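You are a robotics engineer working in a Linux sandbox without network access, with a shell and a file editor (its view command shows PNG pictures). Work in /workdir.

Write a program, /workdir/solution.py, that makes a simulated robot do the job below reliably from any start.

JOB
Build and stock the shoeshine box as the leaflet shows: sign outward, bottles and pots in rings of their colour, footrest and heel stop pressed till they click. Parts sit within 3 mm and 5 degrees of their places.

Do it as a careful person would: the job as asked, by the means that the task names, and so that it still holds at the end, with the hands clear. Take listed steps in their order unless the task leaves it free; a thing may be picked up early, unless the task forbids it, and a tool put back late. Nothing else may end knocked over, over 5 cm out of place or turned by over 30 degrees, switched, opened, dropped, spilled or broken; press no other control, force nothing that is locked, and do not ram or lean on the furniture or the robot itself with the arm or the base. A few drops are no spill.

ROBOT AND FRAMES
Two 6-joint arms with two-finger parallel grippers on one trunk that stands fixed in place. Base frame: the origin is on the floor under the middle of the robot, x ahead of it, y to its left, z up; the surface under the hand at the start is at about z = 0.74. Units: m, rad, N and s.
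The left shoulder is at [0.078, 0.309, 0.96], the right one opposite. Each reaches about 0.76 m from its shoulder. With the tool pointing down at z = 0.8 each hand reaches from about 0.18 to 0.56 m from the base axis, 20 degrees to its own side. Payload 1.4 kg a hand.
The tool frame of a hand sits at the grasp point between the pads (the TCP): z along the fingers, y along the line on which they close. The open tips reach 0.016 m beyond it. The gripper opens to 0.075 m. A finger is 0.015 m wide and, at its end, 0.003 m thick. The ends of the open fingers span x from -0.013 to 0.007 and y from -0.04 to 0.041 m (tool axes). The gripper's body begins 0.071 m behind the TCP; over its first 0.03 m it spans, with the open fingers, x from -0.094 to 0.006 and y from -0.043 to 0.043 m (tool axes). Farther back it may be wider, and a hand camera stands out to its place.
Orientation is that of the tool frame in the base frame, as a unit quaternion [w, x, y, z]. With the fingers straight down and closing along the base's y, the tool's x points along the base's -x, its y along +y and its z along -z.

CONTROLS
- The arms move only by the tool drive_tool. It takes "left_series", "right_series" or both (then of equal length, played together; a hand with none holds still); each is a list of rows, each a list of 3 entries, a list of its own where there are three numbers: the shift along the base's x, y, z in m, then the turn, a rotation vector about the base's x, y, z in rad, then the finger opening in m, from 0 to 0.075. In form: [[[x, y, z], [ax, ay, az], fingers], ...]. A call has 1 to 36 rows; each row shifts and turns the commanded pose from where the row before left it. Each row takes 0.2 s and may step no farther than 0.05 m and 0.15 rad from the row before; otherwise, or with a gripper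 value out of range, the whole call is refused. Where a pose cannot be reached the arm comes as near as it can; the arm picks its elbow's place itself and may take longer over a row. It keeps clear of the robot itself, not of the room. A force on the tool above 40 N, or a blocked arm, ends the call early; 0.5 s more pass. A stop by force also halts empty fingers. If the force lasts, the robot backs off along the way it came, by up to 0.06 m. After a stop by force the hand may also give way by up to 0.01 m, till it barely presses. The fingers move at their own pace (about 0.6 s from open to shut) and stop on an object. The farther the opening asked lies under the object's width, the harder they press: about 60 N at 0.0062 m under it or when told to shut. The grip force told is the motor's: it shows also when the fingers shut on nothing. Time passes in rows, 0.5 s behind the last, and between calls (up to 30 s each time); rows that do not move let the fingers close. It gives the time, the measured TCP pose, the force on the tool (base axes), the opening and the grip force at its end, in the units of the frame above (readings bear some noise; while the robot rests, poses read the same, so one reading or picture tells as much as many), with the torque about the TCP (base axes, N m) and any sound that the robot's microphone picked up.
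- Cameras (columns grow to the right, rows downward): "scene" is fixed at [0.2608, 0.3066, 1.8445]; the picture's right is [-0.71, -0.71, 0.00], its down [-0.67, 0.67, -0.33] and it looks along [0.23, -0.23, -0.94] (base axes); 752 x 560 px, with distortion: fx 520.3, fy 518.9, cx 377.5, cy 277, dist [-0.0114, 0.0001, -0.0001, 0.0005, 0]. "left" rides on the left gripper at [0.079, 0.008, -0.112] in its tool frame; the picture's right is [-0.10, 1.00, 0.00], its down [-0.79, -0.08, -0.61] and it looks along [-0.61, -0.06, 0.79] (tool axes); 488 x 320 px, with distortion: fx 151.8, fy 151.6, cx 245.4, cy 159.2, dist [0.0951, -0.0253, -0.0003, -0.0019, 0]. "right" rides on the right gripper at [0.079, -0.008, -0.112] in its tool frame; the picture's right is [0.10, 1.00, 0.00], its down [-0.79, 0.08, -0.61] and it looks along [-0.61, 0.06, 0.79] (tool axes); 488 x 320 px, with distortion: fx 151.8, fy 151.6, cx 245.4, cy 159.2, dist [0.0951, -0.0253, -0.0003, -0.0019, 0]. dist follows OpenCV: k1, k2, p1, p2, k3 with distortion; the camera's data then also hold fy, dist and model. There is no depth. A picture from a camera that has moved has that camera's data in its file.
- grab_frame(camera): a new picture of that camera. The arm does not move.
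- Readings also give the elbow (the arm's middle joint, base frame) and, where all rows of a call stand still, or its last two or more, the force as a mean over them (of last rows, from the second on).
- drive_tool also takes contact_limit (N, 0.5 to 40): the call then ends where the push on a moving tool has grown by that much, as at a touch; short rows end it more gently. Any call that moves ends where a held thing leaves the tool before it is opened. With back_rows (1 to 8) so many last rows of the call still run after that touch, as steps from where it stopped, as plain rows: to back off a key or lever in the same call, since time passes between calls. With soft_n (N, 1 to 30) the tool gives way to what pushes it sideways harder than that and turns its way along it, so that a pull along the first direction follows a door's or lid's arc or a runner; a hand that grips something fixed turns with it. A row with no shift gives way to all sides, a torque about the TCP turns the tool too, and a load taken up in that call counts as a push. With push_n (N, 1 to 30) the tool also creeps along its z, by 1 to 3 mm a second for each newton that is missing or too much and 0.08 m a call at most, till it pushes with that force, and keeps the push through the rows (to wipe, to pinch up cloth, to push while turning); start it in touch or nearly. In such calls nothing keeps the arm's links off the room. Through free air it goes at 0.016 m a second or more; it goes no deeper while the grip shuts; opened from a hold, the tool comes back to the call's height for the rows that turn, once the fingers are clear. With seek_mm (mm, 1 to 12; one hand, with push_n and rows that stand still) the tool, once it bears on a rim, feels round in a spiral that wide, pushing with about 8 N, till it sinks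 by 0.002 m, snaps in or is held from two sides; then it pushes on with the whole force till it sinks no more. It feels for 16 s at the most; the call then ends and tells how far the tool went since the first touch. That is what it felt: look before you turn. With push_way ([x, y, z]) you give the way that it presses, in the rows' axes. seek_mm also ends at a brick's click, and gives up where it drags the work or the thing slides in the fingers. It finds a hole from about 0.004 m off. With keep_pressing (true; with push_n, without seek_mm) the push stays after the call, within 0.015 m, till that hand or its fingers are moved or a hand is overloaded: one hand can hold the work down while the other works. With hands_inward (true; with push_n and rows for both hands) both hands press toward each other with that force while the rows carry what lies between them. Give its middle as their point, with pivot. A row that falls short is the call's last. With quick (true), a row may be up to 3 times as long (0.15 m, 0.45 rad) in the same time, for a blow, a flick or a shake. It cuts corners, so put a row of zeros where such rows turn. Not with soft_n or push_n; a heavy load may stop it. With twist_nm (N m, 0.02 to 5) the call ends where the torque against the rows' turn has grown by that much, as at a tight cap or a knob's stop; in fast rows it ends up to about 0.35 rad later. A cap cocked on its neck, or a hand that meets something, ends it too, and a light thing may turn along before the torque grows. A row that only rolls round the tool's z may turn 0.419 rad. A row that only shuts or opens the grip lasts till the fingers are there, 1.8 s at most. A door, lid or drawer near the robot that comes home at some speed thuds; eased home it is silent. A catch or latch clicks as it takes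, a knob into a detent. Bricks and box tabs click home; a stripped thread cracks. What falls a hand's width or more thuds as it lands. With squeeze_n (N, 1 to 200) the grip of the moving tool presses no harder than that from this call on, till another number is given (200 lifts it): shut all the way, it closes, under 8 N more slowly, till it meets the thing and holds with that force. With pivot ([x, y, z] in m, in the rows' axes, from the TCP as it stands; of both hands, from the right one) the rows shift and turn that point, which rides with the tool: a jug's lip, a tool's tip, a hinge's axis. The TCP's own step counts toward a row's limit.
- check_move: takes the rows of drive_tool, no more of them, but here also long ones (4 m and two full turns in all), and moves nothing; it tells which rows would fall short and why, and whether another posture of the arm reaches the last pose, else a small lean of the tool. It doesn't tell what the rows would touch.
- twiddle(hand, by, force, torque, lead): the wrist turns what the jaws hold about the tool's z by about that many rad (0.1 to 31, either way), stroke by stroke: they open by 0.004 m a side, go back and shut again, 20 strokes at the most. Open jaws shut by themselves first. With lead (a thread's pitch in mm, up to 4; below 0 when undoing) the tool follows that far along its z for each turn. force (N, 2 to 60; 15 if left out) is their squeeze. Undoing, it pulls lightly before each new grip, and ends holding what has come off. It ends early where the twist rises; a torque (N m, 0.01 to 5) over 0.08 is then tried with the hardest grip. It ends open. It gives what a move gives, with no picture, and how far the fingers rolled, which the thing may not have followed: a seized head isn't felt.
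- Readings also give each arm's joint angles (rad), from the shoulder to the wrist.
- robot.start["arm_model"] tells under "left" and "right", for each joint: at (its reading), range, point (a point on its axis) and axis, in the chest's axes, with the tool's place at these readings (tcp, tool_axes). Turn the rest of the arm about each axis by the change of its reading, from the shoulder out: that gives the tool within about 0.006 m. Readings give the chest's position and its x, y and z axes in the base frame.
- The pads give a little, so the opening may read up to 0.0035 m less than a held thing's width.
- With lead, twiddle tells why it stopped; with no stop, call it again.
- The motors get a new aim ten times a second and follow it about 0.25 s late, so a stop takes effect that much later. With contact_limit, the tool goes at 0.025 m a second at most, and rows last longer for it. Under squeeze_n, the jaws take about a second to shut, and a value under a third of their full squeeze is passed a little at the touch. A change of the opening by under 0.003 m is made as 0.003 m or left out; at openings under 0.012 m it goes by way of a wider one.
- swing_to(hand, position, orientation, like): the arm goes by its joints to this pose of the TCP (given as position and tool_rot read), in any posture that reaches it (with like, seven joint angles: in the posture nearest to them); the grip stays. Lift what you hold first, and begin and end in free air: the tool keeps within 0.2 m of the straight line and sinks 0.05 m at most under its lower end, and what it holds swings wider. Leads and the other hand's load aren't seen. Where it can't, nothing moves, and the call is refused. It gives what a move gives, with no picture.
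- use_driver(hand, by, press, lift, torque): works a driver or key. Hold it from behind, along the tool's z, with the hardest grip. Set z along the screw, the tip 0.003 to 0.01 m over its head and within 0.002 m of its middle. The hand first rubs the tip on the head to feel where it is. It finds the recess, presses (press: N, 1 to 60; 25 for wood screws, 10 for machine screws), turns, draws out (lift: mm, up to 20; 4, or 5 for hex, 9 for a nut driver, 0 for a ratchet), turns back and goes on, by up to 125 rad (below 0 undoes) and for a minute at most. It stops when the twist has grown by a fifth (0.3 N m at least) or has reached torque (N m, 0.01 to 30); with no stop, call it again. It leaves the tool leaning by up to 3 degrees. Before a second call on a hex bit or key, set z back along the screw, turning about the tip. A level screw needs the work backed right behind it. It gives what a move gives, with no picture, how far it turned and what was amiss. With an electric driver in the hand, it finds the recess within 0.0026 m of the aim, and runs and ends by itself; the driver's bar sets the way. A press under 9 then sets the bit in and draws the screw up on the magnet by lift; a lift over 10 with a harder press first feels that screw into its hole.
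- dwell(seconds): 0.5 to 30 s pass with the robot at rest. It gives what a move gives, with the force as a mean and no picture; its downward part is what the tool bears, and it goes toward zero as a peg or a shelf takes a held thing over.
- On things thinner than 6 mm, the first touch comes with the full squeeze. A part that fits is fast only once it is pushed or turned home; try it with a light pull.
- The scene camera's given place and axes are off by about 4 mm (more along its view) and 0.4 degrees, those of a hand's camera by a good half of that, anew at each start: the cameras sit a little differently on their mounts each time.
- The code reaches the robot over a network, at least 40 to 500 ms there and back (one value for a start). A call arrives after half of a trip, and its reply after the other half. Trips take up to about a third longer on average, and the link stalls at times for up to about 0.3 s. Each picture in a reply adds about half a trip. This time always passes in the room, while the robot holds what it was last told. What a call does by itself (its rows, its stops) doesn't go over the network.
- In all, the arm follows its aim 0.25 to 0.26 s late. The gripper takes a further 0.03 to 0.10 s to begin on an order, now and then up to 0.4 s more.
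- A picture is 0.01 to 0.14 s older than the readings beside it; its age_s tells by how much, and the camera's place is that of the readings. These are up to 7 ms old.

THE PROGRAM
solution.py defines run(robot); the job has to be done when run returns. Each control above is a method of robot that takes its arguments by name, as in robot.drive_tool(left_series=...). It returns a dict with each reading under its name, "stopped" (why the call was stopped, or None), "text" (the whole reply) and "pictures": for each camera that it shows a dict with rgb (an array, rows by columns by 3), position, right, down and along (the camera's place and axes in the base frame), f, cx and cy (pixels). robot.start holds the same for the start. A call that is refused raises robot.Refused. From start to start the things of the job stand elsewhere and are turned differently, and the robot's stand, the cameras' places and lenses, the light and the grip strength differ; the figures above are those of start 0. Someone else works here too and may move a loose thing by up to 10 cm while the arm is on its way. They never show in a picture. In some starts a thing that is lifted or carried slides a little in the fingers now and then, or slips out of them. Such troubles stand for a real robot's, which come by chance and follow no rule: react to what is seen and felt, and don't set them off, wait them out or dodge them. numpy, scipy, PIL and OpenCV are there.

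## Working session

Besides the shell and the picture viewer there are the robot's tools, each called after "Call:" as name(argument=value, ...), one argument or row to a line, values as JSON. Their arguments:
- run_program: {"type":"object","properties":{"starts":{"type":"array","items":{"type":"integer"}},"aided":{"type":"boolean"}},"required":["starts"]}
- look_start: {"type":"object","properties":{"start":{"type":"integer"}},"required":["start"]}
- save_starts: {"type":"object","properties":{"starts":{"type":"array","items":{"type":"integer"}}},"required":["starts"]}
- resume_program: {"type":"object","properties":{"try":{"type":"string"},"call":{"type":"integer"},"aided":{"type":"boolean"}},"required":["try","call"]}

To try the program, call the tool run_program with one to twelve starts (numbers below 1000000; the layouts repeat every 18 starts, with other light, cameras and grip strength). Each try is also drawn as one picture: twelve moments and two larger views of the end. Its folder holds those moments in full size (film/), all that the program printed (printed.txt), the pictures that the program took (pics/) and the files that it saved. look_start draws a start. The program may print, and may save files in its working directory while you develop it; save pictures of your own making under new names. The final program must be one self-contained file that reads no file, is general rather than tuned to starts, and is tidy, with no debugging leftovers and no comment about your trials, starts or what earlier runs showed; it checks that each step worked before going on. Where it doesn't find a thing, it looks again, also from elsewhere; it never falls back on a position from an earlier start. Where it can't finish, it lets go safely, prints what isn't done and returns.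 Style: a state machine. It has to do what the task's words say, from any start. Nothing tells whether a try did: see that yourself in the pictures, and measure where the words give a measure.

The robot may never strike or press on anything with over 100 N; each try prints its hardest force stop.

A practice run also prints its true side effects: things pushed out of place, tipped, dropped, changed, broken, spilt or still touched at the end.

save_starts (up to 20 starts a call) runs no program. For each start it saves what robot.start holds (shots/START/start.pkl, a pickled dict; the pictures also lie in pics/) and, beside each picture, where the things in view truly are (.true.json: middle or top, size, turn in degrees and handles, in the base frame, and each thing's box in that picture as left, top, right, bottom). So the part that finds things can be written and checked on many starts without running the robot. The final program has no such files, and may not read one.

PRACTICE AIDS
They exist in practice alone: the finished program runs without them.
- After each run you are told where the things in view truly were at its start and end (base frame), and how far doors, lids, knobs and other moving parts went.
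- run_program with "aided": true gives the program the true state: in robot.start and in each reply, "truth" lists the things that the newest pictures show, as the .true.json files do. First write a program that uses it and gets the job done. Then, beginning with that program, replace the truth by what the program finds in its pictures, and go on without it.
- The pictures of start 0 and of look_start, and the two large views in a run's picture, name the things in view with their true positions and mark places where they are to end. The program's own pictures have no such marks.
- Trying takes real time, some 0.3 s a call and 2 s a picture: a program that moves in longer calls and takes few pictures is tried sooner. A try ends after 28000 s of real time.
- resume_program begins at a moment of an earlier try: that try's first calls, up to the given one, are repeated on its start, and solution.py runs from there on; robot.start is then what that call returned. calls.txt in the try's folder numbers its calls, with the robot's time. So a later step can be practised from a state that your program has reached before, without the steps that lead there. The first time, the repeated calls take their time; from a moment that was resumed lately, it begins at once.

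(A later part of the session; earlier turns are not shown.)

```bash
cd /workdir && cat src/60_world.py src/80_pilot.py
```

```text
# ------------------------------------------------------------------------------- world

TABLE_AXES = (np.arange(0.15, 1.0, 0.005), np.arange(-0.75, 0.85, 0.005))
TABLE_POINTS = grid(*TABLE_AXES, [TABLE_Z])
ON_TABLE = spread((4, 4, 0.05), (0.02, 0.02, 3))
IN_HAND = spread((3, 0.2, 3), (1.5, 4, 1.5))
ANY_WAY = spread(3, 3)
KEPT_VIEWS = 13
MOVED = 20


class Thing(Node):
    """A part or a fixture.  It hangs on the ground, on an arm or on the box."""

    def __init__(self, name, kind, ground):
        super().__init__(ground, np.eye(4), np.zeros((6, 6)))
        self.name, self.kind, self.shape = name, kind, kind.shape
        self.known = False
        self.misses = 0
        self.last_seen = 0
        self.home = self.pose

    @property
    def lost(self):
        return self.misses >= 2

    @property
    def middle(self):
        return apply(self.pose, self.shape.middle)[0]

    @property
    def top(self):
        return apply(self.pose, self.shape.corners)[:, 2].max()

    def nearest(self, place):
        """Of the poses that look the same as this one, the nearest to the thing's own."""
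        turn, fold = inverse(place) @ self.pose, 2 * np.pi / self.kind.folds
        yaw = np.arctan2(turn[1, 0] - turn[0, 1], turn[0, 0] + turn[1, 1])
        return place @ turned(EZ, yaw if self.kind.folds == ROUND else round(yaw / fold) * fold)

    @property
    def slack(self):
        """How the thing may move on its parent if something pushes it."""
        return {Ground: ON_TABLE, Arm: IN_HAND, Thing: ANY_WAY}[type(self.parent)]


class World:
    """All that is known of the places of the arms and the things."""

    def __init__(self, robot):
        self.robot, self.belief = robot, Belief()
        self.ground = Ground(self.belief)
        self.arms = [Arm(robot, side, self.ground) for side in ("left", "right")]
        self.scene_camera = Node(self.ground, camera_pose(robot.start["pictures"]["scene"]),
                                 spread(6, 0.4))
        mounts = [self.scene_camera] + [node for arm in self.arms
                                        for node in (arm.stand, arm.camera)]
        self.mounts = {node: (node.local, self.belief.covariance[node.slot, node.slot].copy())
                       for node in mounts}
        self.viewpoints = itertools.cycle([Node(self.ground, np.eye(4), ANY_WAY)
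                                           for _ in range(KEPT_VIEWS)])
        self.views = collections.deque(maxlen=KEPT_VIEWS)
        self.greys = {}
        self.view_count = 0
        self.table = np.array([(axis[0], axis[-1]) for axis in TABLE_AXES]).T
        self.things = {name: Thing(name, kind, self.ground) for name, kind in catalogue().items()}

    def known(self, *but):
        return [thing for thing in self.things.values() if thing.known and thing not in but]

    def family(self, thing):
        """A thing and all that has been put on it."""
        return [thing] + [other for other in self.known() if other.parent is thing]

    def bodies(self, *but):
        return [(thing.shape.solids, thing.pose) for thing in self.known(*but)]

    def look(self, arm=None):
        """Takes a picture with an arm's camera or the scene camera and learns from it."""
        name = arm.side if arm else "scene"
        newest = max((each.reply for each in self.arms), key=lambda reply: reply["time_s"])
        for each in self.arms:
            if each.reply is not newest:
                each.note(newest)
        view = self._add_view(self.robot.grab_frame(camera=name)["pictures"][name], arm)
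        for each in self.arms:
            if each.held:
                self.belief.loosen(each.held, spread(0.1, 0.15))
        for thing in self.known(self.things["leaflet"], self.things["battens"]):
            self.track(view, thing)
            fit = view.fits[thing]
            if fit and fit.good:
                thing.misses, thing.last_seen = 0, view.number
            elif fit and fit.shown > 0.5 and thing.parent is self.ground:
                thing.misses += thing.name not in ("rack", "block")
        seen(self, view, arm) #DEV
        return view

    def wait(self, seconds):
        reply = self.robot.dwell(seconds=seconds)
        for arm in self.arms:
            arm.note(reply)

    def confirm(self, arm, thing):
        """Takes a look, and tells whether the thing is still where it is thought to be."""
        fit = self.look(arm).fits[thing]
        if fit and not fit.good:
            thing.misses += 2
        return not thing.lost

    def find_again(self, thing):
        """Searches the views that were taken since a thing was last seen."""
        views = [view for view in self.views if view.number > thing.last_seen][-5:]
        return thing.known and not thing.lost or bool(views) and self.search(thing, views)

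    def forget(self):
        """Starts afresh, with nothing known of the things or of the arms' errors."""
        self.views.clear()
        for thing in self.things.values():
            thing.known = False
        for node, (local, doubt) in self.mounts.items():
            node.reset(node.parent, node.parent.pose @ local, doubt)
        for arm in self.arms:
            self.belief.loosen(arm, np.diag(ERROR_SPREADS.ravel() ** 2), keep=0.0)
            arm.correct(USUAL_ERRORS - arm.errors)

    def agreement(self):
        """The share of the sightings in the kept views that bear the belief out."""
        return np.mean([True] + [fit.good and not fit.moved for view in self.views
                                 for fit in view.fits.values() if fit])

    def turn_round(self, thing):
        thing.local = thing.local @ turned(EZ, np.pi)

    def pin(self, thing, place, weights):
        """Takes in that a thing has to lie at this place on its parent."""
        information = weights.T @ weights
        self.belief.update(thing.against(thing.parent), information,
                           information @ twist_between(thing.pose, place))

    def take(self, arm, thing, tool, lean):
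        """Hangs a thing on the arm whose fingers have just shut on it and squared it up."""
        thing.local = thing.local @ turned(EX, lean * DEG)
        self.belief.loosen(thing, spread((1.5, 1.5, 0.3), 1.5 + 0.3 * abs(lean)))
        off = twist_between(thing.pose @ tool, arm.pose)
        axes = both(arm.pose[:3, :3].T)[[1, 3, 5]]
        information = np.diag([0.5 * MM, 1.0 * DEG, 1.0 * DEG] ** np.array(-2.0))
        pads = arm.pose[:3, 3]
        self.belief.update(axes @ (thing.jacobian(pads) - arm.jacobian(pads)), information,
                           information @ axes @ off)
        self.look(arm)
        thing.attach(arm)
        self.belief.loosen(thing, spread(0.3, 0.7))
        arm.held = thing

    def leave(self, arm, parent):
        thing, arm.held = arm.held, None
        thing.attach(parent)
        self.belief.loosen(thing, spread((0.7, 0.7, 1.5), 1.5))

    def write_off(self, thing):
        thing.known, thing.misses = False, 0

    def lose(self, arm):
        thing = arm.held
        self.leave(arm, self.ground)
        self.write_off(thing)
        thing.last_seen = self.view_count

    def _add_view(self, picture, arm):
        camera, viewpoint = arm.camera if arm else self.scene_camera, next(self.viewpoints)
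        second_order = np.trace(self.belief.doubt(camera.against(self.ground))[3:, 3:])
        viewpoint.reset(camera, camera.pose, spread(300 * second_order, second_order / 2 / DEG))
        viewpoint.attach(self.ground)
        self.view_count += 1
        view = View(picture, viewpoint, self.view_count)
        view.riders = [(solids, inverse(camera.pose) @ place) for each in self.arms
                       for solids, place in each.bodies(with_camera=each is not arm)]
        pixels = grid(*[np.arange(4, size, 6) for size in view.size])
        spots = view.on_level(pixels, TABLE_Z)[:, :2]
        bare = ((spots > (0.24, -0.46)) & (spots < (0.68, 0.6))).all(axis=1)
        bare &= ~view.at(view.cover(view.robot_bodies + self.bodies(), 3), pixels)
        self.greys[arm] = view.balance(pixels[bare], self.greys.get(arm))
        self.views.append(view)
        return view

    def track(self, view, thing):
        """Improves a thing's pose from a view, if it shows there."""
        shape, pixel = thing.shape, view.pixel_size(thing.middle)
        jacobian = thing.against(view.viewpoint)
        doubt = self.belief.doubt(jacobian) + spread(0.05, 0.02)
        axes = both(thing.parent.pose[:3, :3])
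        slack = axes @ thing.slack @ axes.T
        fit = view.fits[thing] = view.examine(shape, thing.pose, self.bodies(thing), doubt, slack)
        if not (fit and fit.good):
            return
        ray = unit(thing.middle - view.pose[:3, 3])
        floor = spread(0.1 + 0.15 * pixel / MM, 0.15 * pixel / shape.radius / DEG)
        floor[:3, :3] += np.outer(ray, ray) * (0.3 * pixel ** 2 * view.focal[0] / shape.radius) ** 2
        damping = np.linalg.inv(np.eye(6) + fit.information @ (floor + 0.005 * doubt))
        information, pull = damping @ fit.information, damping @ fit.pull
        gains = [pull @ np.linalg.solve(information + np.linalg.inv(prior), pull)
                 for prior in (doubt, doubt + slack)]
        fit.gain = gains[1] - gains[0] #DEV
        fit.moved = gains[1] - gains[0] > MOVED
        if not fit.sure and (gains[0] > 16 or np.trace(doubt[:3, :3]) > (2 * pixel) ** 2):
            return
        if fit.moved:
            self.belief.loosen(thing, thing.slack)
        self.belief.update(jacobian, information, pull)

    @staticmethod
    def _votes(sights, colour, height):
        """For each spot over the table, how many views show the colour and how many see it."""
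        total, count = 0.0, 0
        for view, taken in sights:
            pixels = view.project(TABLE_POINTS + height * EZ)
            open_to_see = view.contains(pixels) & ~view.at(taken, pixels)
            total = total + open_to_see * view.at(view.like(colour), pixels)
            count = count + open_to_see
        return np.reshape([total, count], [2, *map(len, TABLE_AXES)])

    def over_table(self, points, border=0.0):
        flat = points[..., :2]
        return ((flat > self.table[0] + border) & (flat < self.table[1] - border)).all(axis=-1)

    def find_table(self):
        """The table top reaches as far as the views show it grey."""
        total, count = self._votes(self._sights(None, self.views), TABLE, 0)
        votes = np.clip(total - 0.4 * count, -1, 1)
        for _, axis in itertools.product(range(2), (1, 0)):
            across = TABLE_AXES[1 - axis]
            inside = (across > self.table[0, 1 - axis]) & (across < self.table[1, 1 - axis])
            running = np.cumsum(votes.compress(inside, 1 - axis).sum(axis=1 - axis))
            gains = np.triu(running - running[:, None])
            ends = np.unravel_index(np.argmax(gains), gains.shape)
            self.table[:, axis] = TABLE_AXES[axis][list(ends)]

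    def _likely_spots(self, sights, shape, rest, count):
        """The spots over the table that show most of the shape's main colour."""
        colour = np.argmax(np.bincount(shape.patches["colour"], shape.patches["area"]))
        own = apply(rest, shape.patches["point"][shape.patches["colour"] == colour])
        total, seen = self._votes(sights, colour, np.quantile(own[:, 2], 0.6))
        heat = total / (seen + 0.4) * self.over_table(TABLE_POINTS).reshape(total.shape)
        width = 0.3 * np.ptp(own[:, :2], axis=0).min() / 0.005
        heat = (cv2.GaussianBlur(heat, (0, 0), width)
                - 0.6 * cv2.GaussianBlur(heat, (0, 0), 3 * width)).ravel()
        for _ in range(count):
            spot = TABLE_POINTS[np.argmax(heat)]
            heat[norm(TABLE_POINTS - spot) < 0.8 * shape.radius] = -1
            yield spot

    def _candidates(self, kind, rest, sights):
        """Scored poses in which a thing of this kind may rest on the table."""
        shape = kind.shape
        middle = apply(rest, shape.middle)[0]
        narrow, wide = np.sort(np.ptp(apply(rest, shape.corners)[:, :2], axis=0))
        folds = kind.folds if rest[2, 2] > 0.99 else 1
        angle = np.clip(0.7 * narrow / wide, 0.17, 0.3) * (folds < ROUND)
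        starts = [turned(EZ, yaw) @ shifted(rest, -middle * (1, 1, 0))
                  for yaw in np.arange(0, 2 * np.pi / folds, angle or 1)]
        step = 0.004 + 0.04 * wide
        for spot in self._likely_spots(sights, shape, rest, 4):
            centre = spot + middle[2] * EZ
            clear = [(view, taken) for view, taken in sights
                     if view.contains(view.project(centre), 8)
                     and not view.at(taken, view.project(centre))]
            clear = sorted(clear, key=lambda sight: sight[0].pixel_size(centre))[:4]
            if not clear:
                continue
            place = best_place(clear, shape, shifted(starts, spot),
                               grid(*[np.arange(-4, 5) * step] * 2, [0]))[1]
            score, place = climb(clear, shape, place, step / 2, angle / 2)
            yield score, place
            if folds == 1:
                centre = apply(place, shape.middle)[0]
                yield score, pose(centre) @ turned(EZ, np.pi) @ pose(-centre) @ place

    def _sights(self, thing, views):
        return [(view, view.cover(view.robot_bodies + self.bodies(*self.family(thing)), 1))
                for view in views]

    def _merit(self, thing, place, views):
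        """How well a pose is borne out by the nearest views, each taken by itself."""
        merits = []
        for view in sorted(views, key=lambda view: view.pixel_size(place[:3, 3])):
            doubt = self.belief.doubt(view.viewpoint.jacobian(place[:3, 3])) + spread(0.2, 0.1)
            fit = view.examine(thing.shape, place, self.bodies(thing), doubt, ON_TABLE)
            merits += [(fit.merit * fit.shown, fit.shown)] if fit else []
            if len(merits) == 5:
                break
        total, weight = np.sum([(0, 0.1), *merits], axis=0)
        return total / weight

    def search(self, thing, views):
        """Looks for a thing anywhere on the table, and tells whether it was found."""
        sights, found = self._sights(thing, views), [(0.0, None)]
        for rank, rest in enumerate(thing.kind.rests):
            found += [(self._merit(thing, place, views) + 0.3 * score - 0.15 * bool(rank), place)
                      for score, place in self._candidates(thing.kind, rest, sights)
                      if score > 0.25]
            merit, place = max(found, key=lambda each: each[0])
            if merit > 0.85:
                break
        if merit < 0.6:
            return False
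        thing.scores = [merit]+sorted([m for m,p in found[1:] if norm(twist_between(p,place)*(1,1,1,.02,.02,.02*(thing.kind.folds==1)))>0.02])[::-1] #DEV
        unsure = max(np.trace(self.belief.doubt(view.viewpoint.jacobian(place[:3, 3])[:3]))
                     for view in views) ** 0.5 / MM + 4
        if thing.name == "frame" and thing.last_seen:
            place = thing.nearest(place)
        thing.reset(self.ground, place, spread((unsure, unsure, 0.2), (0.1, 0.1, 6)))
        thing.known, thing.misses, thing.last_seen = True, 0, self.view_count
        trace("found", thing.name, thing.scores[:2], place[:3, 3], place[2, 2]) #DEV
        for view in sorted(views, key=lambda view: view.pixel_size(thing.middle)):
            self.track(view, thing)
        thing.home = thing.pose
        return True

    def find_leaflet(self):
        """The leaflet leans somewhere at the back and faces the robot."""
        leaflet = self.things["leaflet"]
        sights = self._sights(leaflet, self.views)
        starts = [pose((0.7, 0.1, TABLE_Z)) @ turned(EZ, yaw * DEG) @ leaflet.kind.rests[0]
                  for yaw in range(-110, -69, 10)]
        shifts = grid(np.arange(-0.14, 0.15, 0.02), np.arange(-0.4, 0.41, 0.04), [0])
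        place = best_place(sights, leaflet.shape, starts, shifts)[1]
        for _ in range(3):
            place = climb(sights, leaflet.shape, place, 0.01, 5 * DEG)[1]
        leaflet.reset(self.ground, place, ANY_WAY)
        leaflet.known = True

    def evidence(self, thing, points, normal, colour):
        """How much these points on a face of a thing show a colour, and in how many pixels."""
        total, pixels = 0.0, 1e-6
        area = np.prod(np.sort(np.ptp(points, axis=0))[1:])
        world_points = apply(thing.pose, points)
        for view in self.views:
            facing = max(0, unit(view.eye(thing.pose) - points.mean(axis=0)) @ normal - 0.15)
            seen = view.shows(points, thing.shape, thing.pose,
                              view.robot_bodies + self.bodies(thing))
            weight = seen * facing * area / len(points) / view.pixel_size(world_points) ** 2
            total += weight @ view.at(view.like(COLOUR_NAMES.index(colour)),
                                      view.project(world_points))
            pixels += weight.sum()
        return total / pixels, pixels

    def _put_beside(self, name, other, offset):
        thing = self.things[name]
        thing.reset(other, other.pose @ pose(np.array(offset) * MM), spread((1, 1, 0.3), 0.4))
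        thing.attach(self.ground)
        thing.known = True

    def _unpack_rack(self):
        """Tells the sign panel by its lettering, and takes the panels one by one from here on."""
        rack = self.things["full rack"]
        lettering = grid(np.linspace(-60, 60, 25), [-43], np.linspace(20, 38, 4)) * MM
        this_side, other_side = (self.evidence(rack, lettering * (1, sign, 1), -sign * EY, "sign")
                                 for sign in (1, -1))
        if (other_side[0] - 0.2) * other_side[1] > (this_side[0] - 0.2) * this_side[1]:
            self.turn_round(rack)
        rack.ev=this_side,other_side #DEV
        for name, offset in {"rack": (0, 0, 0), **RACK_SLOTS}.items():
            self._put_beside(name, rack, offset)
        rack.known = False

    def find_all(self):
        """Looks in the kept views for all that is not known, and tells what is still missing."""
        things, views = self.things, list(self.views)
        for name, thing in things.items():
            if thing.known or name in ("battens", "rack", *RACK_SLOTS):
                continue
            if name == "leaflet":
                self.find_leaflet()
                self.find_table()
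            elif name == "full rack":
                if not things["rack"].known and self.search(thing, views):
                    self._unpack_rack()
            elif self.search(thing, views) and name == "deck":
                self._put_beside("battens", thing, (0, 0, -16))
        return [name for name in ("frame", *(step.name for step in STEPS))
                if not things[name].known]


# ------------------------------------------------------------------------------ moving

TRAVEL_SPEED, RISING_SPEED, SINKING_SPEED = 0.2, 0.09, 0.06
HEADROOM = 16 * MM
ARMS_APART = 30 * MM
# Postures as (swing toward the other arm in degrees, reach, pitch in degrees).
PARKED = {"left": (-35, 0.22, 5), "right": (0, 0.22, 5)}
LOOKOUTS = {"right": [(55, 0.39, 8), (30, 0.25, 0), (15, 0.46, 15), (0, 0.39, 6)],
            "left": [(-10, 0.27, 0), (-10, 0.43, 10), (30, 0.46, 15), (38, 0.33, 0)]}


def high_posture(arm, swing, reach, pitch):
    swing = -arm.sign * swing * DEG
    place = arm.stand.local[:3, 3] + (reach * np.cos(swing), reach * np.sin(swing), 0.02)
    return np.clip(arm.solve(hand_pose(place, swing, pitch * DEG)), JOINT_LOW, JOINT_HIGH)


def paced(arm, postures, speed):
    """The way through these postures, resampled to one posture for each row."""
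    steps = np.maximum(norm(np.diff(arm.tool(postures)[:, :3, 3], axis=0)) / (ROW_TIME * speed),
                       norm(np.diff(postures, axis=0)) / 0.14)
    way = np.r_[0, np.cumsum(steps)]
    rows = np.linspace(0, way[-1], int(np.ceil(way[-1] - 1e-3)) + 1)[1:]
    return np.transpose([np.interp(rows, way, angles) for angles in postures.T])


class Pilot:
    """Takes the arms from posture to posture, clear of the things and of each other."""

    def __init__(self, world):
        self.world = world

    def other(self, arm):
        return self.world.arms[arm is self.world.arms[0]]

    @staticmethod
    def _cloud(arm, postures):
        points = arm.points(postures, arm.gap)
        if arm.held:
            load = apply(arm.tool(postures) @ arm.held.local, arm.held.shape.skin)
            points = np.concatenate([points, load], -2)
        return points

    def meets_other(self, arm, postures):
        """For each posture, whether it comes too close to the other arm."""
        other = self.other(arm)
        tree = KDTree(self._cloud(other, other.posture)[::3])
        distances = tree.query(self._cloud(arm, postures)[:, ::5],
                               distance_upper_bound=ARMS_APART)[0]
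        return np.isfinite(distances).any(axis=1)

    def _lifts(self, arm, line, relief, level):
        """How far each posture has to be raised to pass over the obstacles, or None."""
        lifts = np.zeros(len(line))
        for _ in range(5):
            raised = arm.raised(line, lifts)
            lacking = relief.depth(self._cloud(arm, raised), level).max(axis=1) + HEADROOM
            if lacking.max() < 3 * MM:
                return lifts if arm.self_clearance(raised[1:-1]).min() > 0.075 else None
            lifts = maximum_filter1d(np.clip(lifts + np.maximum(lacking, 0), 0, 0.3), 3)
            lifts = np.minimum(np.maximum.accumulate(lifts),
                               np.maximum.accumulate(lifts[::-1])[::-1])
        return None

    def route(self, arm, goal, relief):
        """The rows of a way straight up, across and straight down to a posture, or None."""
        ends = np.array([np.clip(arm.posture, JOINT_LOW, JOINT_HIGH), goal])
        detour = np.r_[high_posture(arm, 15, 0.33, 10)[:5], ends[:, 5].mean()]
        for level, via in itertools.product((5, 4, 3, 2), (ends.mean(axis=0), detour)):
            line = paced(arm, np.array([ends[0], via, goal]), TRAVEL_SPEED / 2)
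            line = np.vstack([ends[0], ends[0], line, goal])
            lifts = self._lifts(arm, line, relief, level)
            if lifts is not None:
                up, down = (arm.raised(np.tile(end, (12, 1)), np.linspace(0, lift, 12))
                            for end, lift in zip(ends, lifts[[0, -1]]))
                return np.vstack([paced(arm, up, RISING_SPEED),
                                  paced(arm, arm.raised(line, lifts), TRAVEL_SPEED),
                                  paced(arm, down[::-1], SINKING_SPEED)])
        return None

    def make_room(self, arm, postures):
        if self.meets_other(arm, postures).any():
            self.park(self.other(arm))

    def travel(self, arm, goal, insist=True):
        path = self.route(arm, goal, Relief(self.world, arm.held))
        if path is None:
            raise Mishap("there is no free way for the " + arm.side + " arm")
        if len(path):
            if insist:
                self.make_room(arm, path)
            arm.follow(path)

    def park(self, arm):
        goal = high_posture(arm, *PARKED[arm.side])
        if norm(goal - arm.posture) > 0.1:
            self.travel(arm, goal, insist=False)

    def glide(self, arm, goal, speed=SINKING_SPEED, free=True):
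        """Goes straight to a tool pose nearby."""
        path = np.clip(arm.line(goal, speed), JOINT_LOW, JOINT_HIGH)
        self.make_room(arm, path[-1:])
        arm.follow(path, free)

    def let_down(self, arm):
        """Lowers what the arm holds onto whatever lies under it, and opens the fingers."""
        relief = Relief(self.world, arm.held)
        drop = min(relief.depth(self._cloud(arm, arm.posture), 0).max(), 0)
        self.glide(arm, shifted(arm.pose, drop * EZ), free=False)
        arm.set_fingers(widest_opening(arm, relief), rows=3)

    def look_around(self, arm, shift=0):
        """Yields views of the table from high up, swung by shift degrees."""
        for swing, reach, pitch in LOOKOUTS[arm.side]:
            self.travel(arm, high_posture(arm, swing + shift, reach, pitch))
            yield self.world.look(arm)
        self.park(arm)
        yield self.world.look(arm)

    def _vantages(self, arm, target, worth, relief):
        """Free postures whose camera points at the target, the most promising first."""
        aims = grid(np.arange(-180, 180, 15), np.arange(-10, 61, 10), (-35, 0, 35), (4, 18),
                    (0.15, 0.19, 0.24, 0.3, 0.38))
        yaw, pitch, aside, ahead = aims[:, :4].T * DEG
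        tools = np.tile(np.eye(4), (len(aims), 1, 1))
        tools[:, :3, :3] = rot(np.outer(yaw, EZ)) @ rot(np.outer(-pitch, EY)) @ FINGERS_DOWN[:3, :3]
        rays = unit(np.c_[-np.tan(ahead), np.tan(aside), np.ones(len(aims))]) * aims[:, 4:]
        tools[:, :3, 3] = target - apply(tools, (arm.camera.local[:3, 3] + rays)[:, None])[:, 0]
        postures = arm.solve(tools)
        eyes = (tools @ arm.camera.local)[:, :3, 3]
        value = (worth(eyes) * (arm.leeway(postures) > 0.08) * (arm.self_clearance(postures) > 0.09)
                 / (1 + 0.06 * norm(postures - arm.posture) + 0.1 * abs(aside)))
        best = np.argsort(-value)[:min(900, np.count_nonzero(value > 0))]
        best = best[relief.depth(arm.points(postures[best], arm.gap)).max(axis=1) < -HEADROOM]
        best = best[~self.meets_other(arm, postures[best])][:80]
        return zip(value[best], eyes[best], postures[best])

    def watch(self, arms, thing, points, worth):
        """Brings one of the arms to where its camera sees these points of a thing best."""
        relief, points = Relief(self.world), apply(thing.pose, points)
        options = []
        for arm in arms:
            bodies = self.world.bodies() + self.other(arm).bodies()
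            for value, eye, posture in self._vantages(arm, points.mean(axis=0), worth, relief):
                seen = in_sight(eye, points + 4 * MM * unit(eye - points), bodies, 0)
                options.append((value * seen.mean(), arm, posture))
        for value, arm, posture in sorted(options, key=lambda option: -option[0])[:12]:
            path = self.route(arm, posture, relief)
            if value > 0 and path is not None and not self.meets_other(arm, path).any():
                trace("watch", arm.side, thing.name, posture, value) #DEV
                if len(path):
                    arm.follow(path)
                return self.world.look(arm)
        return None
```

```bash
cd /workdir && cat src/70_planner.py src/40_belief.py; grep -n "def frame_shape" -A28 src/20_shapes.py; grep -n "def panel_shape" -A22 src/20_shapes.py
```

```text
# ---------------------------------------------------------------------------- planning

CELL = 2 * MM
MAP_CORNER, MAP_SIZE = np.array([-0.2, -0.9], np.float32), (660, 950)
MARGINS = np.array([0, 2, 4, 8, 14, 24]) * MM
TIGHTNESS = np.array([np.inf, 12.0, 5.0, 2.0, 0.7, 0.2, 0.0])
TRUNK = [cuboid((-190, 160), (-450, 450), (700, 855)), drum(50, (-20, 0, 855), (-20, 0, 1900)),
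         *[drum(55, (60, y, 855), (60, y, 1000)) for y in (-300, 300)]]
PICK_PLAY, PLACE_PLAY = 20 * MM, 8 * MM
HOVER = 12 * MM
FRAME_SHIFT = 42 * MM
HOP_COST = 9.0
# Ways to take a part, as (degrees by which the fingers tilt it as they close, play, cost).
TAKES = [(0, PICK_PLAY, 0), (0, PLACE_PLAY + 2 * MM, 3),
         *[(lean, PICK_PLAY, abs(lean) ** 3 / 40) for lean in (4, -4, 7, -7, 9, -9)]]


class Relief:
    """The heights of all obstacles over the table, widened by each of the margins."""

    def __init__(self, world, *but, extra=()):
        heights = np.full(MAP_SIZE, 2.0, np.float32)
        (_, right), (far, left) = self._cells(world.table + [(0, 0), (0, 0.05)])
        heights[:far, right:left] = TABLE_Z
        for solids, place in [(TRUNK, np.eye(4)), *world.bodies(*but), *extra]:
            for solid in solids:
                self._stamp(heights, solid, place)
        self.levels = [heights]
        for step in np.diff(MARGINS):
            disc = cv2.getStructuringElement(cv2.MORPH_ELLIPSE, (2 * round(step / CELL) + 1,) * 2)
            self.levels.append(cv2.dilate(self.levels[-1], disc))

    @staticmethod
    def _cells(points):
        cells = ((points[..., :2] - MAP_CORNER) / CELL + 0.5).astype(np.int32)
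        return np.clip(cells, 0, np.array(MAP_SIZE, np.int32) - 1)

    def _stamp(self, heights, solid, place):
        corners = apply(place, solid.corners)
        cells = self._cells(corners)
        mask = np.zeros(np.ptp(cells, axis=0) + 1, np.uint8)
        cv2.fillConvexPoly(mask, cv2.convexHull((cells - cells.min(axis=0))[:, ::-1].copy()), 1)
        cells = np.argwhere(mask) + cells.min(axis=0)
        planes = solid.planes @ inverse(place)
        planes = planes[planes[:, 2] > 0.3]
        tops = -((cells * CELL + MAP_CORNER) @ planes[:, :2].T + planes[:, 3]) / planes[:, 2]
        np.maximum.at(heights, tuple(cells.T), tops.min(axis=1, initial=corners[:, 2].max()))

    def depth(self, points, level=-1):
        """How far the points lie under the tops of the widened obstacles."""
        cells = self._cells(points)
        return self.levels[level][cells[..., 0], cells[..., 1]] - points[..., 2]

    def tightness(self, clouds):
        """For each cloud of points a cost that grows as it comes closer to an obstacle."""
        kept = np.full(len(clouds), len(MARGINS))
        owners, chosen = np.nonzero(self.depth(clouds) > -0.5 * MM)
        points = clouds[owners, chosen]
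        for level in reversed(range(len(MARGINS))):
            hit = self.depth(points, level) > -0.5 * MM
            owners, points = owners[hit], points[hit]
            kept[owners] = level
        return TIGHTNESS[kept]


@dataclasses.dataclass
class Spot:
    """A place for a part, and how far the part has to slide straight up to leave it."""

    pose: np.ndarray
    depth: float = 0.0


@dataclasses.dataclass(eq=False)
class Hop:
    """One arm takes a thing by a grasp and brings it to a spot."""

    thing: Thing
    arm: Arm
    tool: np.ndarray
    lean: float
    width: float
    opening: float
    spot: Spot
    final: bool
    cost: float
    choice: tuple

    @property
    def grip(self):
        return self.thing.pose @ turned(EX, self.lean * DEG) @ self.tool


def strain(arm, tools, depth, least_leeway=0.04):
    """A cost for tool poses that lean, or near which the arm is hard to steer."""
    angles = arm.solve(np.array([tools, shifted(tools, (depth + HOVER) * EZ)]))
    leeway = arm.leeway(angles)
    cost = (3 * np.exp(-np.maximum(leeway, 0) / 0.08) + 0.3 * angles[..., 4] ** 2
            + 20 * np.minimum(angles[..., 2] + 0.7, 0) ** 2 + 0.15 * angles[..., 5] ** 2
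            + 2 * (1 + tools[..., 2, 2]))
    fit = (leeway > least_leeway) & (tools[..., 2, 2] < -0.1) & (abs(tools[..., 2, 1]) < 0.2)
    return np.where(fit, cost, np.inf).max(axis=0)


def stances(arm, kind, grasps, spot, relief, play, **limits):
    """The costs of holding a part at a spot, for each of its symmetries and each grasp."""
    tools = spot.pose @ kind.symmetries[:, None] @ grasps["tool"]
    cost = strain(arm, tools, spot.depth, **limits)
    for width in np.unique(grasps["width"]):
        chosen = np.isfinite(cost) & (grasps["width"] == width)
        if chosen.any():
            angles = arm.solve(tools[chosen])
            cost[chosen] += (relief.tightness(arm.points(angles, width + play))
                             + np.where(arm.self_clearance(angles) < 0.085, np.inf, 0))
    return cost


def holding(arm, spot, relief):
    """The cost of bringing a part to a spot as it is held, and the best symmetry for it."""
    kind, grasp = arm.held.kind, np.array([(inverse(arm.held.local), arm.gap, 0)], GRASP)
    costs = stances(arm, kind, grasp, spot, relief, PLACE_PLAY / 2, least_leeway=-0.02)
    return costs.min(), kind.symmetries[costs.argmin()]


def widest_opening(arm, relief):
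    """How far the fingers can open where they are."""
    openings = np.minimum(arm.gap + np.linspace(PICK_PLAY, PLACE_PLAY, 4) + MM, FULL_OPENING)
    return next((opening for opening in openings
                 if relief.tightness(arm.points(arm.posture[None], opening)) < 3), openings[-1])


def better_place(world, frame, steps):
    """A place near by where the frame is much easier to build on, or None."""
    def trouble(place, step):
        part = world.things[step.name]
        tools = place @ step.seat @ part.kind.symmetries[:, None] @ part.kind.grasps["tool"]
        arms = sorted(world.arms, key=lambda arm: norm(arm.stand.pose[:3, 3] - part.middle))
        near, far = (strain(arm, tools, step.depth * MM, 0.2).min() for arm in arms)
        return min(near, far + HOP_COST, 3 * HOP_COST)

    def cost(place):
        return (sum(trouble(place, step) for step in steps)
                + norm(twist_between(frame.pose, place).reshape(2, 3)) @ (HOP_COST / 0.06, 5))

    steps = [step for step in steps if world.things[step.name].kind.folds < ROUND]
    relief = Relief(world, *world.family(frame))
    places = [nudged(frame.home, np.r_[shift, yaw * DEG * EZ])
              for shift in compass(12) * FRAME_SHIFT for yaw in range(-20, 21, 10)]
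    best = min((place for place in places
                if relief.depth(apply(place, frame.shape.skin), 4).max() < 2 * MM),
               key=cost, default=frame.pose)
    return Spot(best) if cost(best) < cost(frame.pose) else None


def free_spots(world, kind, relief):
    """Places spread over the table where a part can be set down for a new grasp."""
    centres = grid(np.arange(0.24, 0.67, 0.02), np.arange(-0.42, 0.6, 0.02), [TABLE_Z])
    for rest in kind.rests:
        rest = shifted(rest, -apply(rest, kind.shape.middle)[0] * (1, 1, 0))
        footprint = apply(rest, kind.shape.skin) * (1, 1, 0)
        yaws, count = (1, 30) if kind.folds == ROUND and rest[2, 2] > 0.99 else (12, 18)
        for yaw in np.arange(yaws) * 30 * DEG:
            points = centres[:, None] + apply(turned(EZ, yaw), footprint)
            free = centres[((relief.depth(points) < MM) & world.over_table(points, 0.03)).all(1)]
            apart = 1 - norm(free - (0.4, 0, TABLE_Z))
            for _ in range(min(len(free), count)):
                centre = free[np.argmax(apart)]
                apart = np.minimum(apart, norm(free - centre))
                yield Spot(pose(centre) @ turned(EZ, yaw) @ rest)


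def grasp_costs(world, kind, spot, relief, play):
    """The costs by arm, symmetry and grasp."""
    return kind.grasps["cost"] / 2 + np.array(
        [stances(arm, kind, kind.grasps, spot, relief, play) for arm in world.arms])


def taking_costs(world, thing, relief):
    return np.array([cost + grasp_costs(world, thing.kind,
                                        Spot(thing.pose @ turned(EX, lean * DEG)), relief, play)
                     for lean, play, cost in TAKES])


def gets_hemmed_in(world, thing, coming):
    """Whether a thing will be much harder to take once these bodies are there."""
    now, later = (taking_costs(world, thing, Relief(world, thing, extra=extra)).min()
                  for extra in ((), coming))
    return later > now + HOP_COST


def plan_hop(world, thing, goal, shunned=0, coming=()):
    """The first hop of the best way to a spot, or None.  Coming bodies have to be there first."""
    kind, relief = thing.kind, Relief(world, thing, extra=coming)
    takes = taking_costs(world, thing, Relief(world, thing))
    taking = takes.min(axis=(0, 2)) + shunned
    spots, onward = [goal], np.zeros(1)
    leaving = grasp_costs(world, kind, goal, relief, PLACE_PLAY).min(axis=1)[None]
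    if coming or (taking + leaving).min() > HOP_COST + taking.min() + leaving.min():
        spots += free_spots(world, kind, relief)
        leaving = np.array([*leaving, *(grasp_costs(world, kind, spot, relief, PICK_PLAY).min(1)
                                        for spot in spots[1:])])
        between = np.array([(each + leaving).min(axis=(1, 2)) for each in leaving]) + HOP_COST
        onward = np.r_[0, between[1:, 0]]
        for _ in range(2):
            onward = np.minimum(onward, (between + onward).min(axis=1))
        onward[0] = np.inf if coming else 0
    total = taking + leaving + onward[:, None, None]
    spot, arm, grasp = np.unravel_index(np.argmin(total), total.shape)
    thing.dbg=(taking.min(1),leaving[0].min(1),taking[arm,grasp],leaving[spot,arm,grasp],spot) #DEV
    if not np.isfinite(total.min()):
        return None
    take, symmetry = divmod(np.argmin(takes[:, arm, :, grasp]), kind.folds)
    (lean, play, _), (tool, width, _) = TAKES[take], kind.grasps[grasp]
    return Hop(thing, world.arms[arm], kind.symmetries[symmetry] @ tool, lean, width,
               min(width + play, FULL_OPENING), spots[spot], spot == 0, total.min(), (arm, grasp))


# ------------------------------------------------------------------------------ belief

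def spread(shift_mm, turn_deg):
    """The covariance of a pose with these standard deviations."""
    return np.diag(np.r_[np.broadcast_to(shift_mm, 3) * MM,
                         np.broadcast_to(turn_deg, 3) * DEG] ** 2)


def tolerances(shift_mm, turn_deg):
    """Weights that measure a shift and a turn in these units."""
    return np.sqrt(np.linalg.inv(spread(shift_mm, turn_deg)))


def both(turn):
    return block_diag(turn, turn)


class Belief:
    """One Kalman filter over the errors of all places, of the cameras and of the arms."""

    def __init__(self):
        self.covariance = np.zeros((0, 0))
        self.members = []

    def enrol(self, member, covariance):
        first = len(self.covariance)
        self.covariance = block_diag(self.covariance, covariance)
        self.members.append(member)
        return slice(first, len(self.covariance))

    def rows(self, member, block):
        result = np.zeros((len(block), len(self.covariance)))
        result[:, member.slot] = block
        return result

    def doubt(self, jacobian):
        return jacobian @ self.covariance @ jacobian.T

    def update(self, jacobian, information, pull):
        cross = self.covariance @ jacobian.T
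        gain = cross @ np.linalg.inv(np.eye(len(pull)) + information @ jacobian @ cross)
        self.covariance -= gain @ information @ cross.T
        self.covariance = (self.covariance + self.covariance.T) / 2
        step = gain @ pull
        for member in self.members:
            member.correct(step[member.slot])

    def rewrite(self, member, rows, noise):
        """Makes the member's errors a mix of all present errors, plus noise."""
        cross = rows @ self.covariance
        self.covariance[member.slot], self.covariance[:, member.slot] = cross, cross.T
        self.covariance[member.slot, member.slot] = cross @ rows.T + noise

    def loosen(self, member, noise, keep=1.0):
        self.rewrite(member, self.rows(member, np.eye(len(noise)) * keep), noise)


class Ground:
    """The base frame, as the root that things and cameras hang on."""

    pose = np.eye(4)

    def __init__(self, belief):
        self.belief = belief

    def jacobian(self, point):
        return np.zeros((6, len(self.belief.covariance)))


class Node:
    """Something with an uncertain pose on its parent."""

    def __init__(self, parent, place, covariance):
        self.belief, self.parent = parent.belief, parent
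        self.local = inverse(parent.pose) @ place
        self.slot = self.belief.enrol(self, covariance)

    @property
    def pose(self):
        return self.parent.pose @ self.local

    def correct(self, step):
        self.local = nudged(self.local, step)

    def jacobian(self, point):
        """How all errors shift a point that rides on the node, and how they turn the node."""
        own = both(self.parent.pose[:3, :3])
        own[:3, 3:] = np.cross(own[3:, 3:].T, point - self.pose[:3, 3]).T
        return self.parent.jacobian(point) + self.belief.rows(self, own)

    def against(self, other):
        """How all errors move the node as seen from the other one."""
        origin = self.pose[:3, 3]
        return self.jacobian(origin) - other.jacobian(origin)

    def attach(self, parent):
        """Hangs the node on another parent without moving it."""
        rows = both(parent.pose[:3, :3].T) @ self.against(parent)
        self.local, self.parent = inverse(parent.pose) @ self.pose, parent
        self.belief.rewrite(self, rows, np.zeros((6, 6)))

    def reset(self, parent, place, covariance):
        self.local, self.parent = inverse(parent.pose) @ place, parent
        self.belief.loosen(self, covariance, keep=0.0)
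188:def frame_shape():
189-    shape = Shape("walnut", 2, 10).prism(rectangle(132, 84), 0, BASE_TOP, rounding=1.8)
190-    for x, y in itertools.product((-118, 118), (-70, 70)):
191-        shape.prism(rectangle(11.9, 11.9, x, y), BASE_TOP, POST_TOP, lids=(False, True))
192-        shape.stripe(3.8, 3.5, x - 8.2 * np.sign(x), y, POST_TOP)
193-        shape.stripe(3.5, 3.8, x, y - 8.2 * np.sign(y), POST_TOP)
194-    for x in (-ROD_X, ROD_X):
195-        shape.lathe([(4, BASE_TOP, "steel"), (4, ROD_TOP - 1.5, "steel"),
196-                     (2.5, ROD_TOP, "steel")], x, lids=(False, True))
197-    return shape
198-
199-
200-def panel_shape(name, shape=None, place=(0, 0, 0)):
201-    shape, (x, y, z) = shape or Shape("blue", 1.2, 7), place
202-    shape.prism(rectangle(65 if "end" in name else 113, 2.95, x, y), z, z + 42, "blue", 0.6)
203-    if "sign" in name:
204-        offsets = abs(shape.patches["point"] / MM - (x, y - 3, z + 23))
205-        shape.patches["colour"][(offsets < (66, 1, 13)).all(axis=1)] = COLOUR_NAMES.index("sign")
206-    return shape
207-
208-
209-def rack_shape(panels=()):
210-    shape = Shape("oak", 4, 9).prism(rectangle(88, 55), 0, 4)
211-    for x, (y, half) in itertools.product((-75, 75), ((-48, 4), (-20, 16), (20, 16), (48, 4))):
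212-        shape.prism(rectangle(10, half, x, y), 4, 18, lids=(False, True))
213-    for name in panels:
214-        panel_shape(name, shape, RACK_SLOTS[name])
215-    return shape
216-
200:def panel_shape(name, shape=None, place=(0, 0, 0)):
201-    shape, (x, y, z) = shape or Shape("blue", 1.2, 7), place
202-    shape.prism(rectangle(65 if "end" in name else 113, 2.95, x, y), z, z + 42, "blue", 0.6)
203-    if "sign" in name:
204-        offsets = abs(shape.patches["point"] / MM - (x, y - 3, z + 23))
205-        shape.patches["colour"][(offsets < (66, 1, 13)).all(axis=1)] = COLOUR_NAMES.index("sign")
206-    return shape
207-
208-
209-def rack_shape(panels=()):
210-    shape = Shape("oak", 4, 9).prism(rectangle(88, 55), 0, 4)
211-    for x, (y, half) in itertools.product((-75, 75), ((-48, 4), (-20, 16), (20, 16), (48, 4))):
212-        shape.prism(rectangle(10, half, x, y), 4, 18, lids=(False, True))
213-    for name in panels:
214-        panel_shape(name, shape, RACK_SLOTS[name])
215-    return shape
216-
217-
218-def deck_shape():
219-    shape = Shape("birch", 3, 9).prism(rectangle(132, 84), 0, 8, rounding=1.3)
220-    for wells, radius in ((POT_WELLS.values(), 25.6), (BOTTLE_WELLS.values(), 20.6),
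221-                          (DAUBER_WELLS, 13.3), ([(-ROD_X, 0), (ROD_X, 0)], 4.5)):
222-        for x, y in wells:
```

View /workdir/v/ov.png

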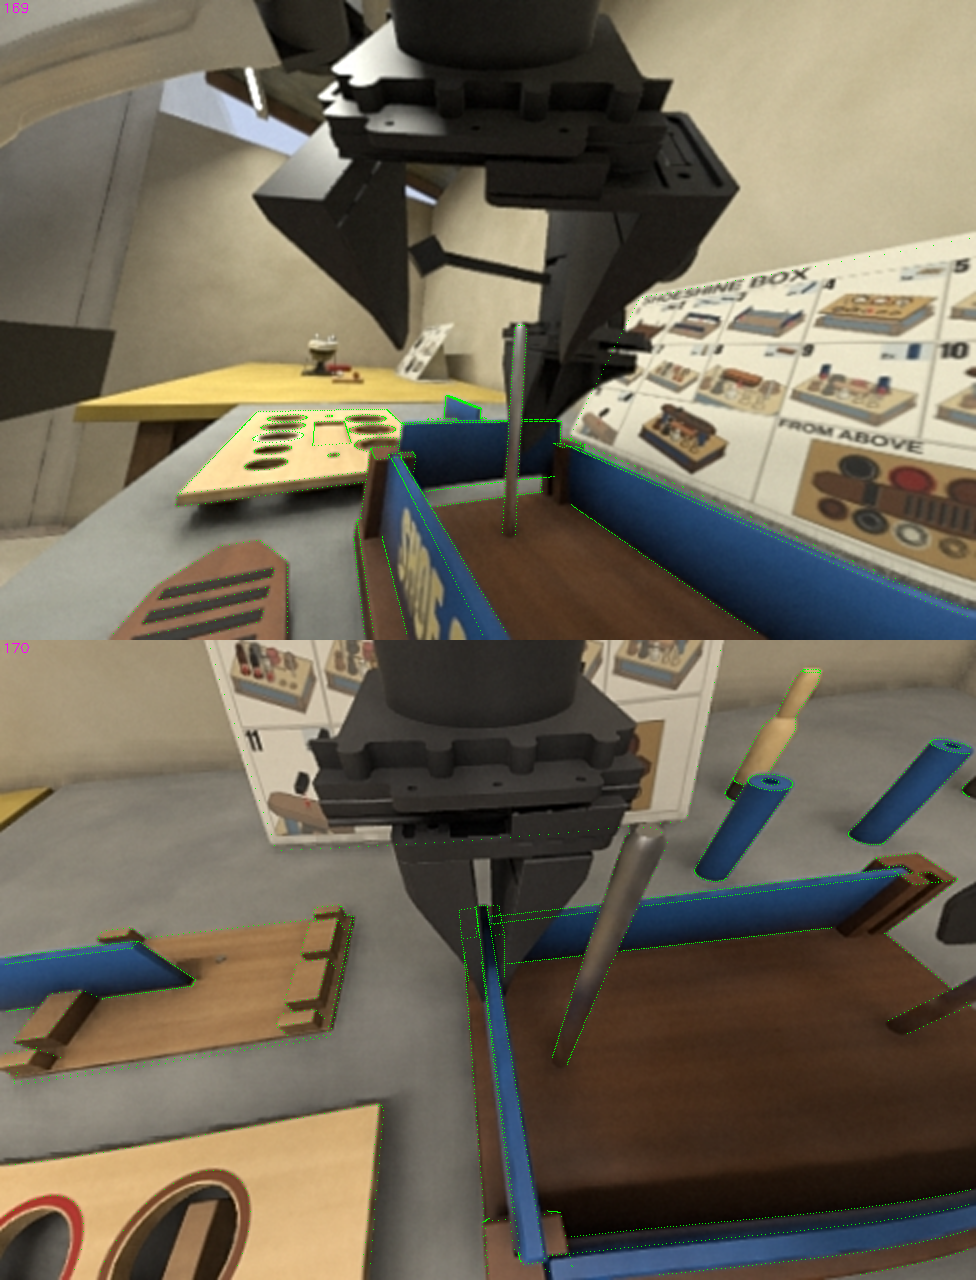

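```bash
cd /workdir && cat dev/rec.py dev/t.sh; cat dev/u.py | head -40; ls runs 2>/dev/null | tail -8; ls
```

```text
# ---- dev wrapper
import pickle as _pickle, time as _time, traceback as _tb
_real_run = run
_T = {}
def _fmt(a):
    if isinstance(a, (float, np.floating)): return '%.2f' % a
    if isinstance(a, (np.ndarray, list)) and len(a) and not isinstance(a[0], str): return '[' + ' '.join('%.*f' % (1 if abs(np.asarray(a, float)).max() > 1.5 else 2, x) for x in np.ravel(a)) + ']'
    return str(a)
def trace(*a):
    r = _T['r']; r.put(('trace', {}, dict(n=r.n, a=a[:3]))) if a[0] == '==' else 0; _T['f'].write('%d %.0fs ' % (r.n, r.t) + ' '.join(_fmt(x) for x in a) + '\n'); _T['f'].flush()
_TN = {'box frame': 'frame', 'well deck': 'deck', 'buffing brush': 'brush', 'round dauber': 'dauber'}
def _true(th):
    c = [t for t in _T['r'].truth if th.name.startswith(_TN.get(t['name'], t['name'].replace(' dye', '').replace(' cream', '')))]
    t = min(c, key=lambda t: norm(t['centre'] - th.middle), default=None)
    return t if t and norm(t['centre'] - th.middle) < 0.03 else None
def report(job):
    g = job.things[job.step.guide if job.hop.final else 'frame']; a, b = _true(job.thing), _true(g)
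    sd = np.sqrt(np.diag(job.world.belief.doubt(job.thing.against(g))))[:3] / MM
    f = job.world.views[-1].fits.get(job.thing)
    o = 'sd' + _fmt(sd) + (' fit %.2f' % f.support if f else ' nofit')
    if a and b: o += ' err' + _fmt((job.thing.middle - g.middle - a['centre'] + b['centre']) / MM + 1e-9) + ' tilt %s' % a['tilt']
    return o
def cheat(job):
    t = _true(job.frame)
    if t and job.frame.pose[:2, 0] @ [np.cos(t['yaw'] * DEG), np.sin(t['yaw'] * DEG)] < 0:
        trace('CHEAT flip'); job.world.turn_round(job.frame)
def seen(world, view, arm):
    _T['r'].put(('belief', {}, dict(n=_T['r'].n, cam=view.pose, side=arm and arm.side, things={t.name: t.pose for t in world.known()}, table=world.table,
        arms=[(a.posture, a.gap, a.camera.local, a.errors.copy(), a.band.copy()) for a in world.arms],
        fits={t.name: (f.pose, f.support, f.fill, f.shown, f.moved) for t, f in view.fits.items() if f})))
    bad = ['%s %s%.2f/%.2f/%.2f' % (t.name, 'moved ' * int(f.moved), f.support, f.fill, f.shown) for t, f in view.fits.items() if f and (f.moved or not f.good and (f.shown > .5 or t.parent in world.arms))]
    if bad: trace('   view', arm and arm.side, ', '.join(bad))
def _enc(a): return ('#arm', a.side) if isinstance(a, Arm) else ('#thing', a.name) if isinstance(a, Thing) else ('#ground', 0) if isinstance(a, Ground) else a
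def _wrap(name):
    f = getattr(World, name)
    def g(self, *a, **kw):
        top = not _T.get('depth'); _T['depth'] = _T.get('depth', 0) + 1
        if top: _T['r'].put(('op', {}, dict(name=name, args=[_enc(x) for x in a], kw={k: _enc(x) for k, x in kw.items()})))
        try: return f(self, *a, **kw)
        finally: _T['depth'] -= 1
    setattr(World, name, g)
for _n in 'forget look confirm find_again find_all take leave lose turn_round pin write_off'.split():
    if hasattr(World, _n): _wrap(_n)
class _Rec:
    def __init__(s, robot):
        s._r = robot; s.Refused = robot.Refused; s.start = robot.start; s.truth = robot.start.get('truth', []); s.t = 0
        s.f = open('log.pkl', 'wb'); s.n = 0; s.put(('start', {}, robot.start))
    def put(s, e):
        if e[0] == 'grab_frame': e = (e[0], e[1], {**e[2], 'n': s.n, 'pictures': {k: {**p, 'rgb': None} for k, p in e[2]['pictures'].items()}})
        _pickle.dump(e, s.f); s.f.flush()
    def __getattr__(s, name):
        def call(**kw):
            r = getattr(s._r, name)(**kw); s.n += 1; s.put((name, kw, r)); s.t = r.get('time_s', s.t)
            if name == 'grab_frame': s.truth = r.get('truth', [])
            else:
                x = [l for l in r['text'].split('\n') if l.strip() and not l.startswith(('left_', 'right_', 'chest', 'time_s', 'left joints', 'right joints', 'stops so far'))]
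                if x: trace('   text', ' / '.join(x)[:200])
            if s.t > _T.get('limit', 2500): raise SystemError('dev time limit')
            return r
        return call
def run(robot):
    r = _T['r'] = _Rec(robot); _T['f'] = open('trace.txt', 'w'); t = _time.time(); c = _time.process_time()
    try: _real_run(r)
    except Exception: print(_tb.format_exc()[-900:])
    print('calls', r.n, 'real %.0f cpu %.0f' % (_time.time() - t, _time.process_time() - c))
# t.sh RUN a b [pattern] [width]
awk -v a=$2 -v b=$3 '$1>=a && $1<=b' /workdir/runs/$1/trace.txt | grep -v '==' | grep -E "${4:-.}" | sed -E 's/ sd\[[^]]*\]//; s/ [0-9]+s / /; s/([0-9]\.[0-9])[0-9]([] ])/\1\2/g' | cut -c1-${5:-130}
import pickle, numpy as np, cv2, json, sys, time
np.set_printoptions(precision=2,suppress=True,linewidth=170)
def rlog(r):
    out=[]
    with open(f'/workdir/runs/{r}/log.pkl','rb') as f:
        while True:
            try: out.append(pickle.load(f))
            except Exception: return out
def wr(n,im): cv2.imwrite(f'/workdir/v/{n}.png',np.ascontiguousarray(np.clip(im,0,255).astype(np.uint8)[...,::-1]))
def tile(ims,cols):
    h=max(i.shape[0] for i in ims);w=max(i.shape[1] for i in ims);rows=(len(ims)+cols-1)//cols
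    M=np.zeros((rows*h,cols*w,3),np.uint8)
    for k,i in enumerate(ims): M[k//cols*h:k//cols*h+i.shape[0],k%cols*w:k%cols*w+i.shape[1]]=i
    return M
class Stub:
    def __init__(s,start): s.start=start
def moves(L,S):
    """yields (side, chain, q0, cmds, q1, kw, reply) of each drive call"""
    r=Stub(L[0][2]); b=S.Belief(); A={h:S.Arm(r,h,b) for h in('left','right')}
    for n,kw,rep in L[1:]:
        if n!='drive_tool': continue
        for h,a in A.items():
            q0=a.angles; a.reply=rep; a.angles=a.solve(a._read_tool())
            if h+'_series' in kw:
                C=[a.command]
                for row in kw[h+'_series']: C.append(S.nudged(C[-1],np.r_[row[0],row[1]]))
                a.command=a._read_tool() if rep['stopped'] else C[-1]
                yield h,a,q0,a.solve(np.array(C)),a.angles,kw,rep
TN={'box frame':'frame','well deck':'deck','buffing brush':'brush','round dauber':'dauber','end panel':'end panel','pillar':'pillar'}
def tname(t): return TN.get(t['name'],t['name'].replace(' dye','').replace(' cream',''))
def tpose(S,t): return S.pose(np.array(t['centre'])*(1,1,0)+(0,0,t['foot_top_z'][0]))@S.turned(S.EZ,np.radians(t['yaw']))
class Replay:
    def __init__(s,L): s.start=L[0][2]; s.next=None
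    def grab_frame(s,camera): return s.next
def replay(S,L,W,r):
    """yields (view, reply) for each logged picture"""
    for n,kw,rep in L[1:]:
        if n=='drive_tool':
            for a in W.arms:
                if a.side+'_series' in kw: a.note(rep)
017_start0
017_start1
017_start3
017_start9
018_start0
018_start15
018_start3
018_start5
build.sh
dev
lt.py
mont.py
pics
runs
shots
solution.py
src
start0
v
```

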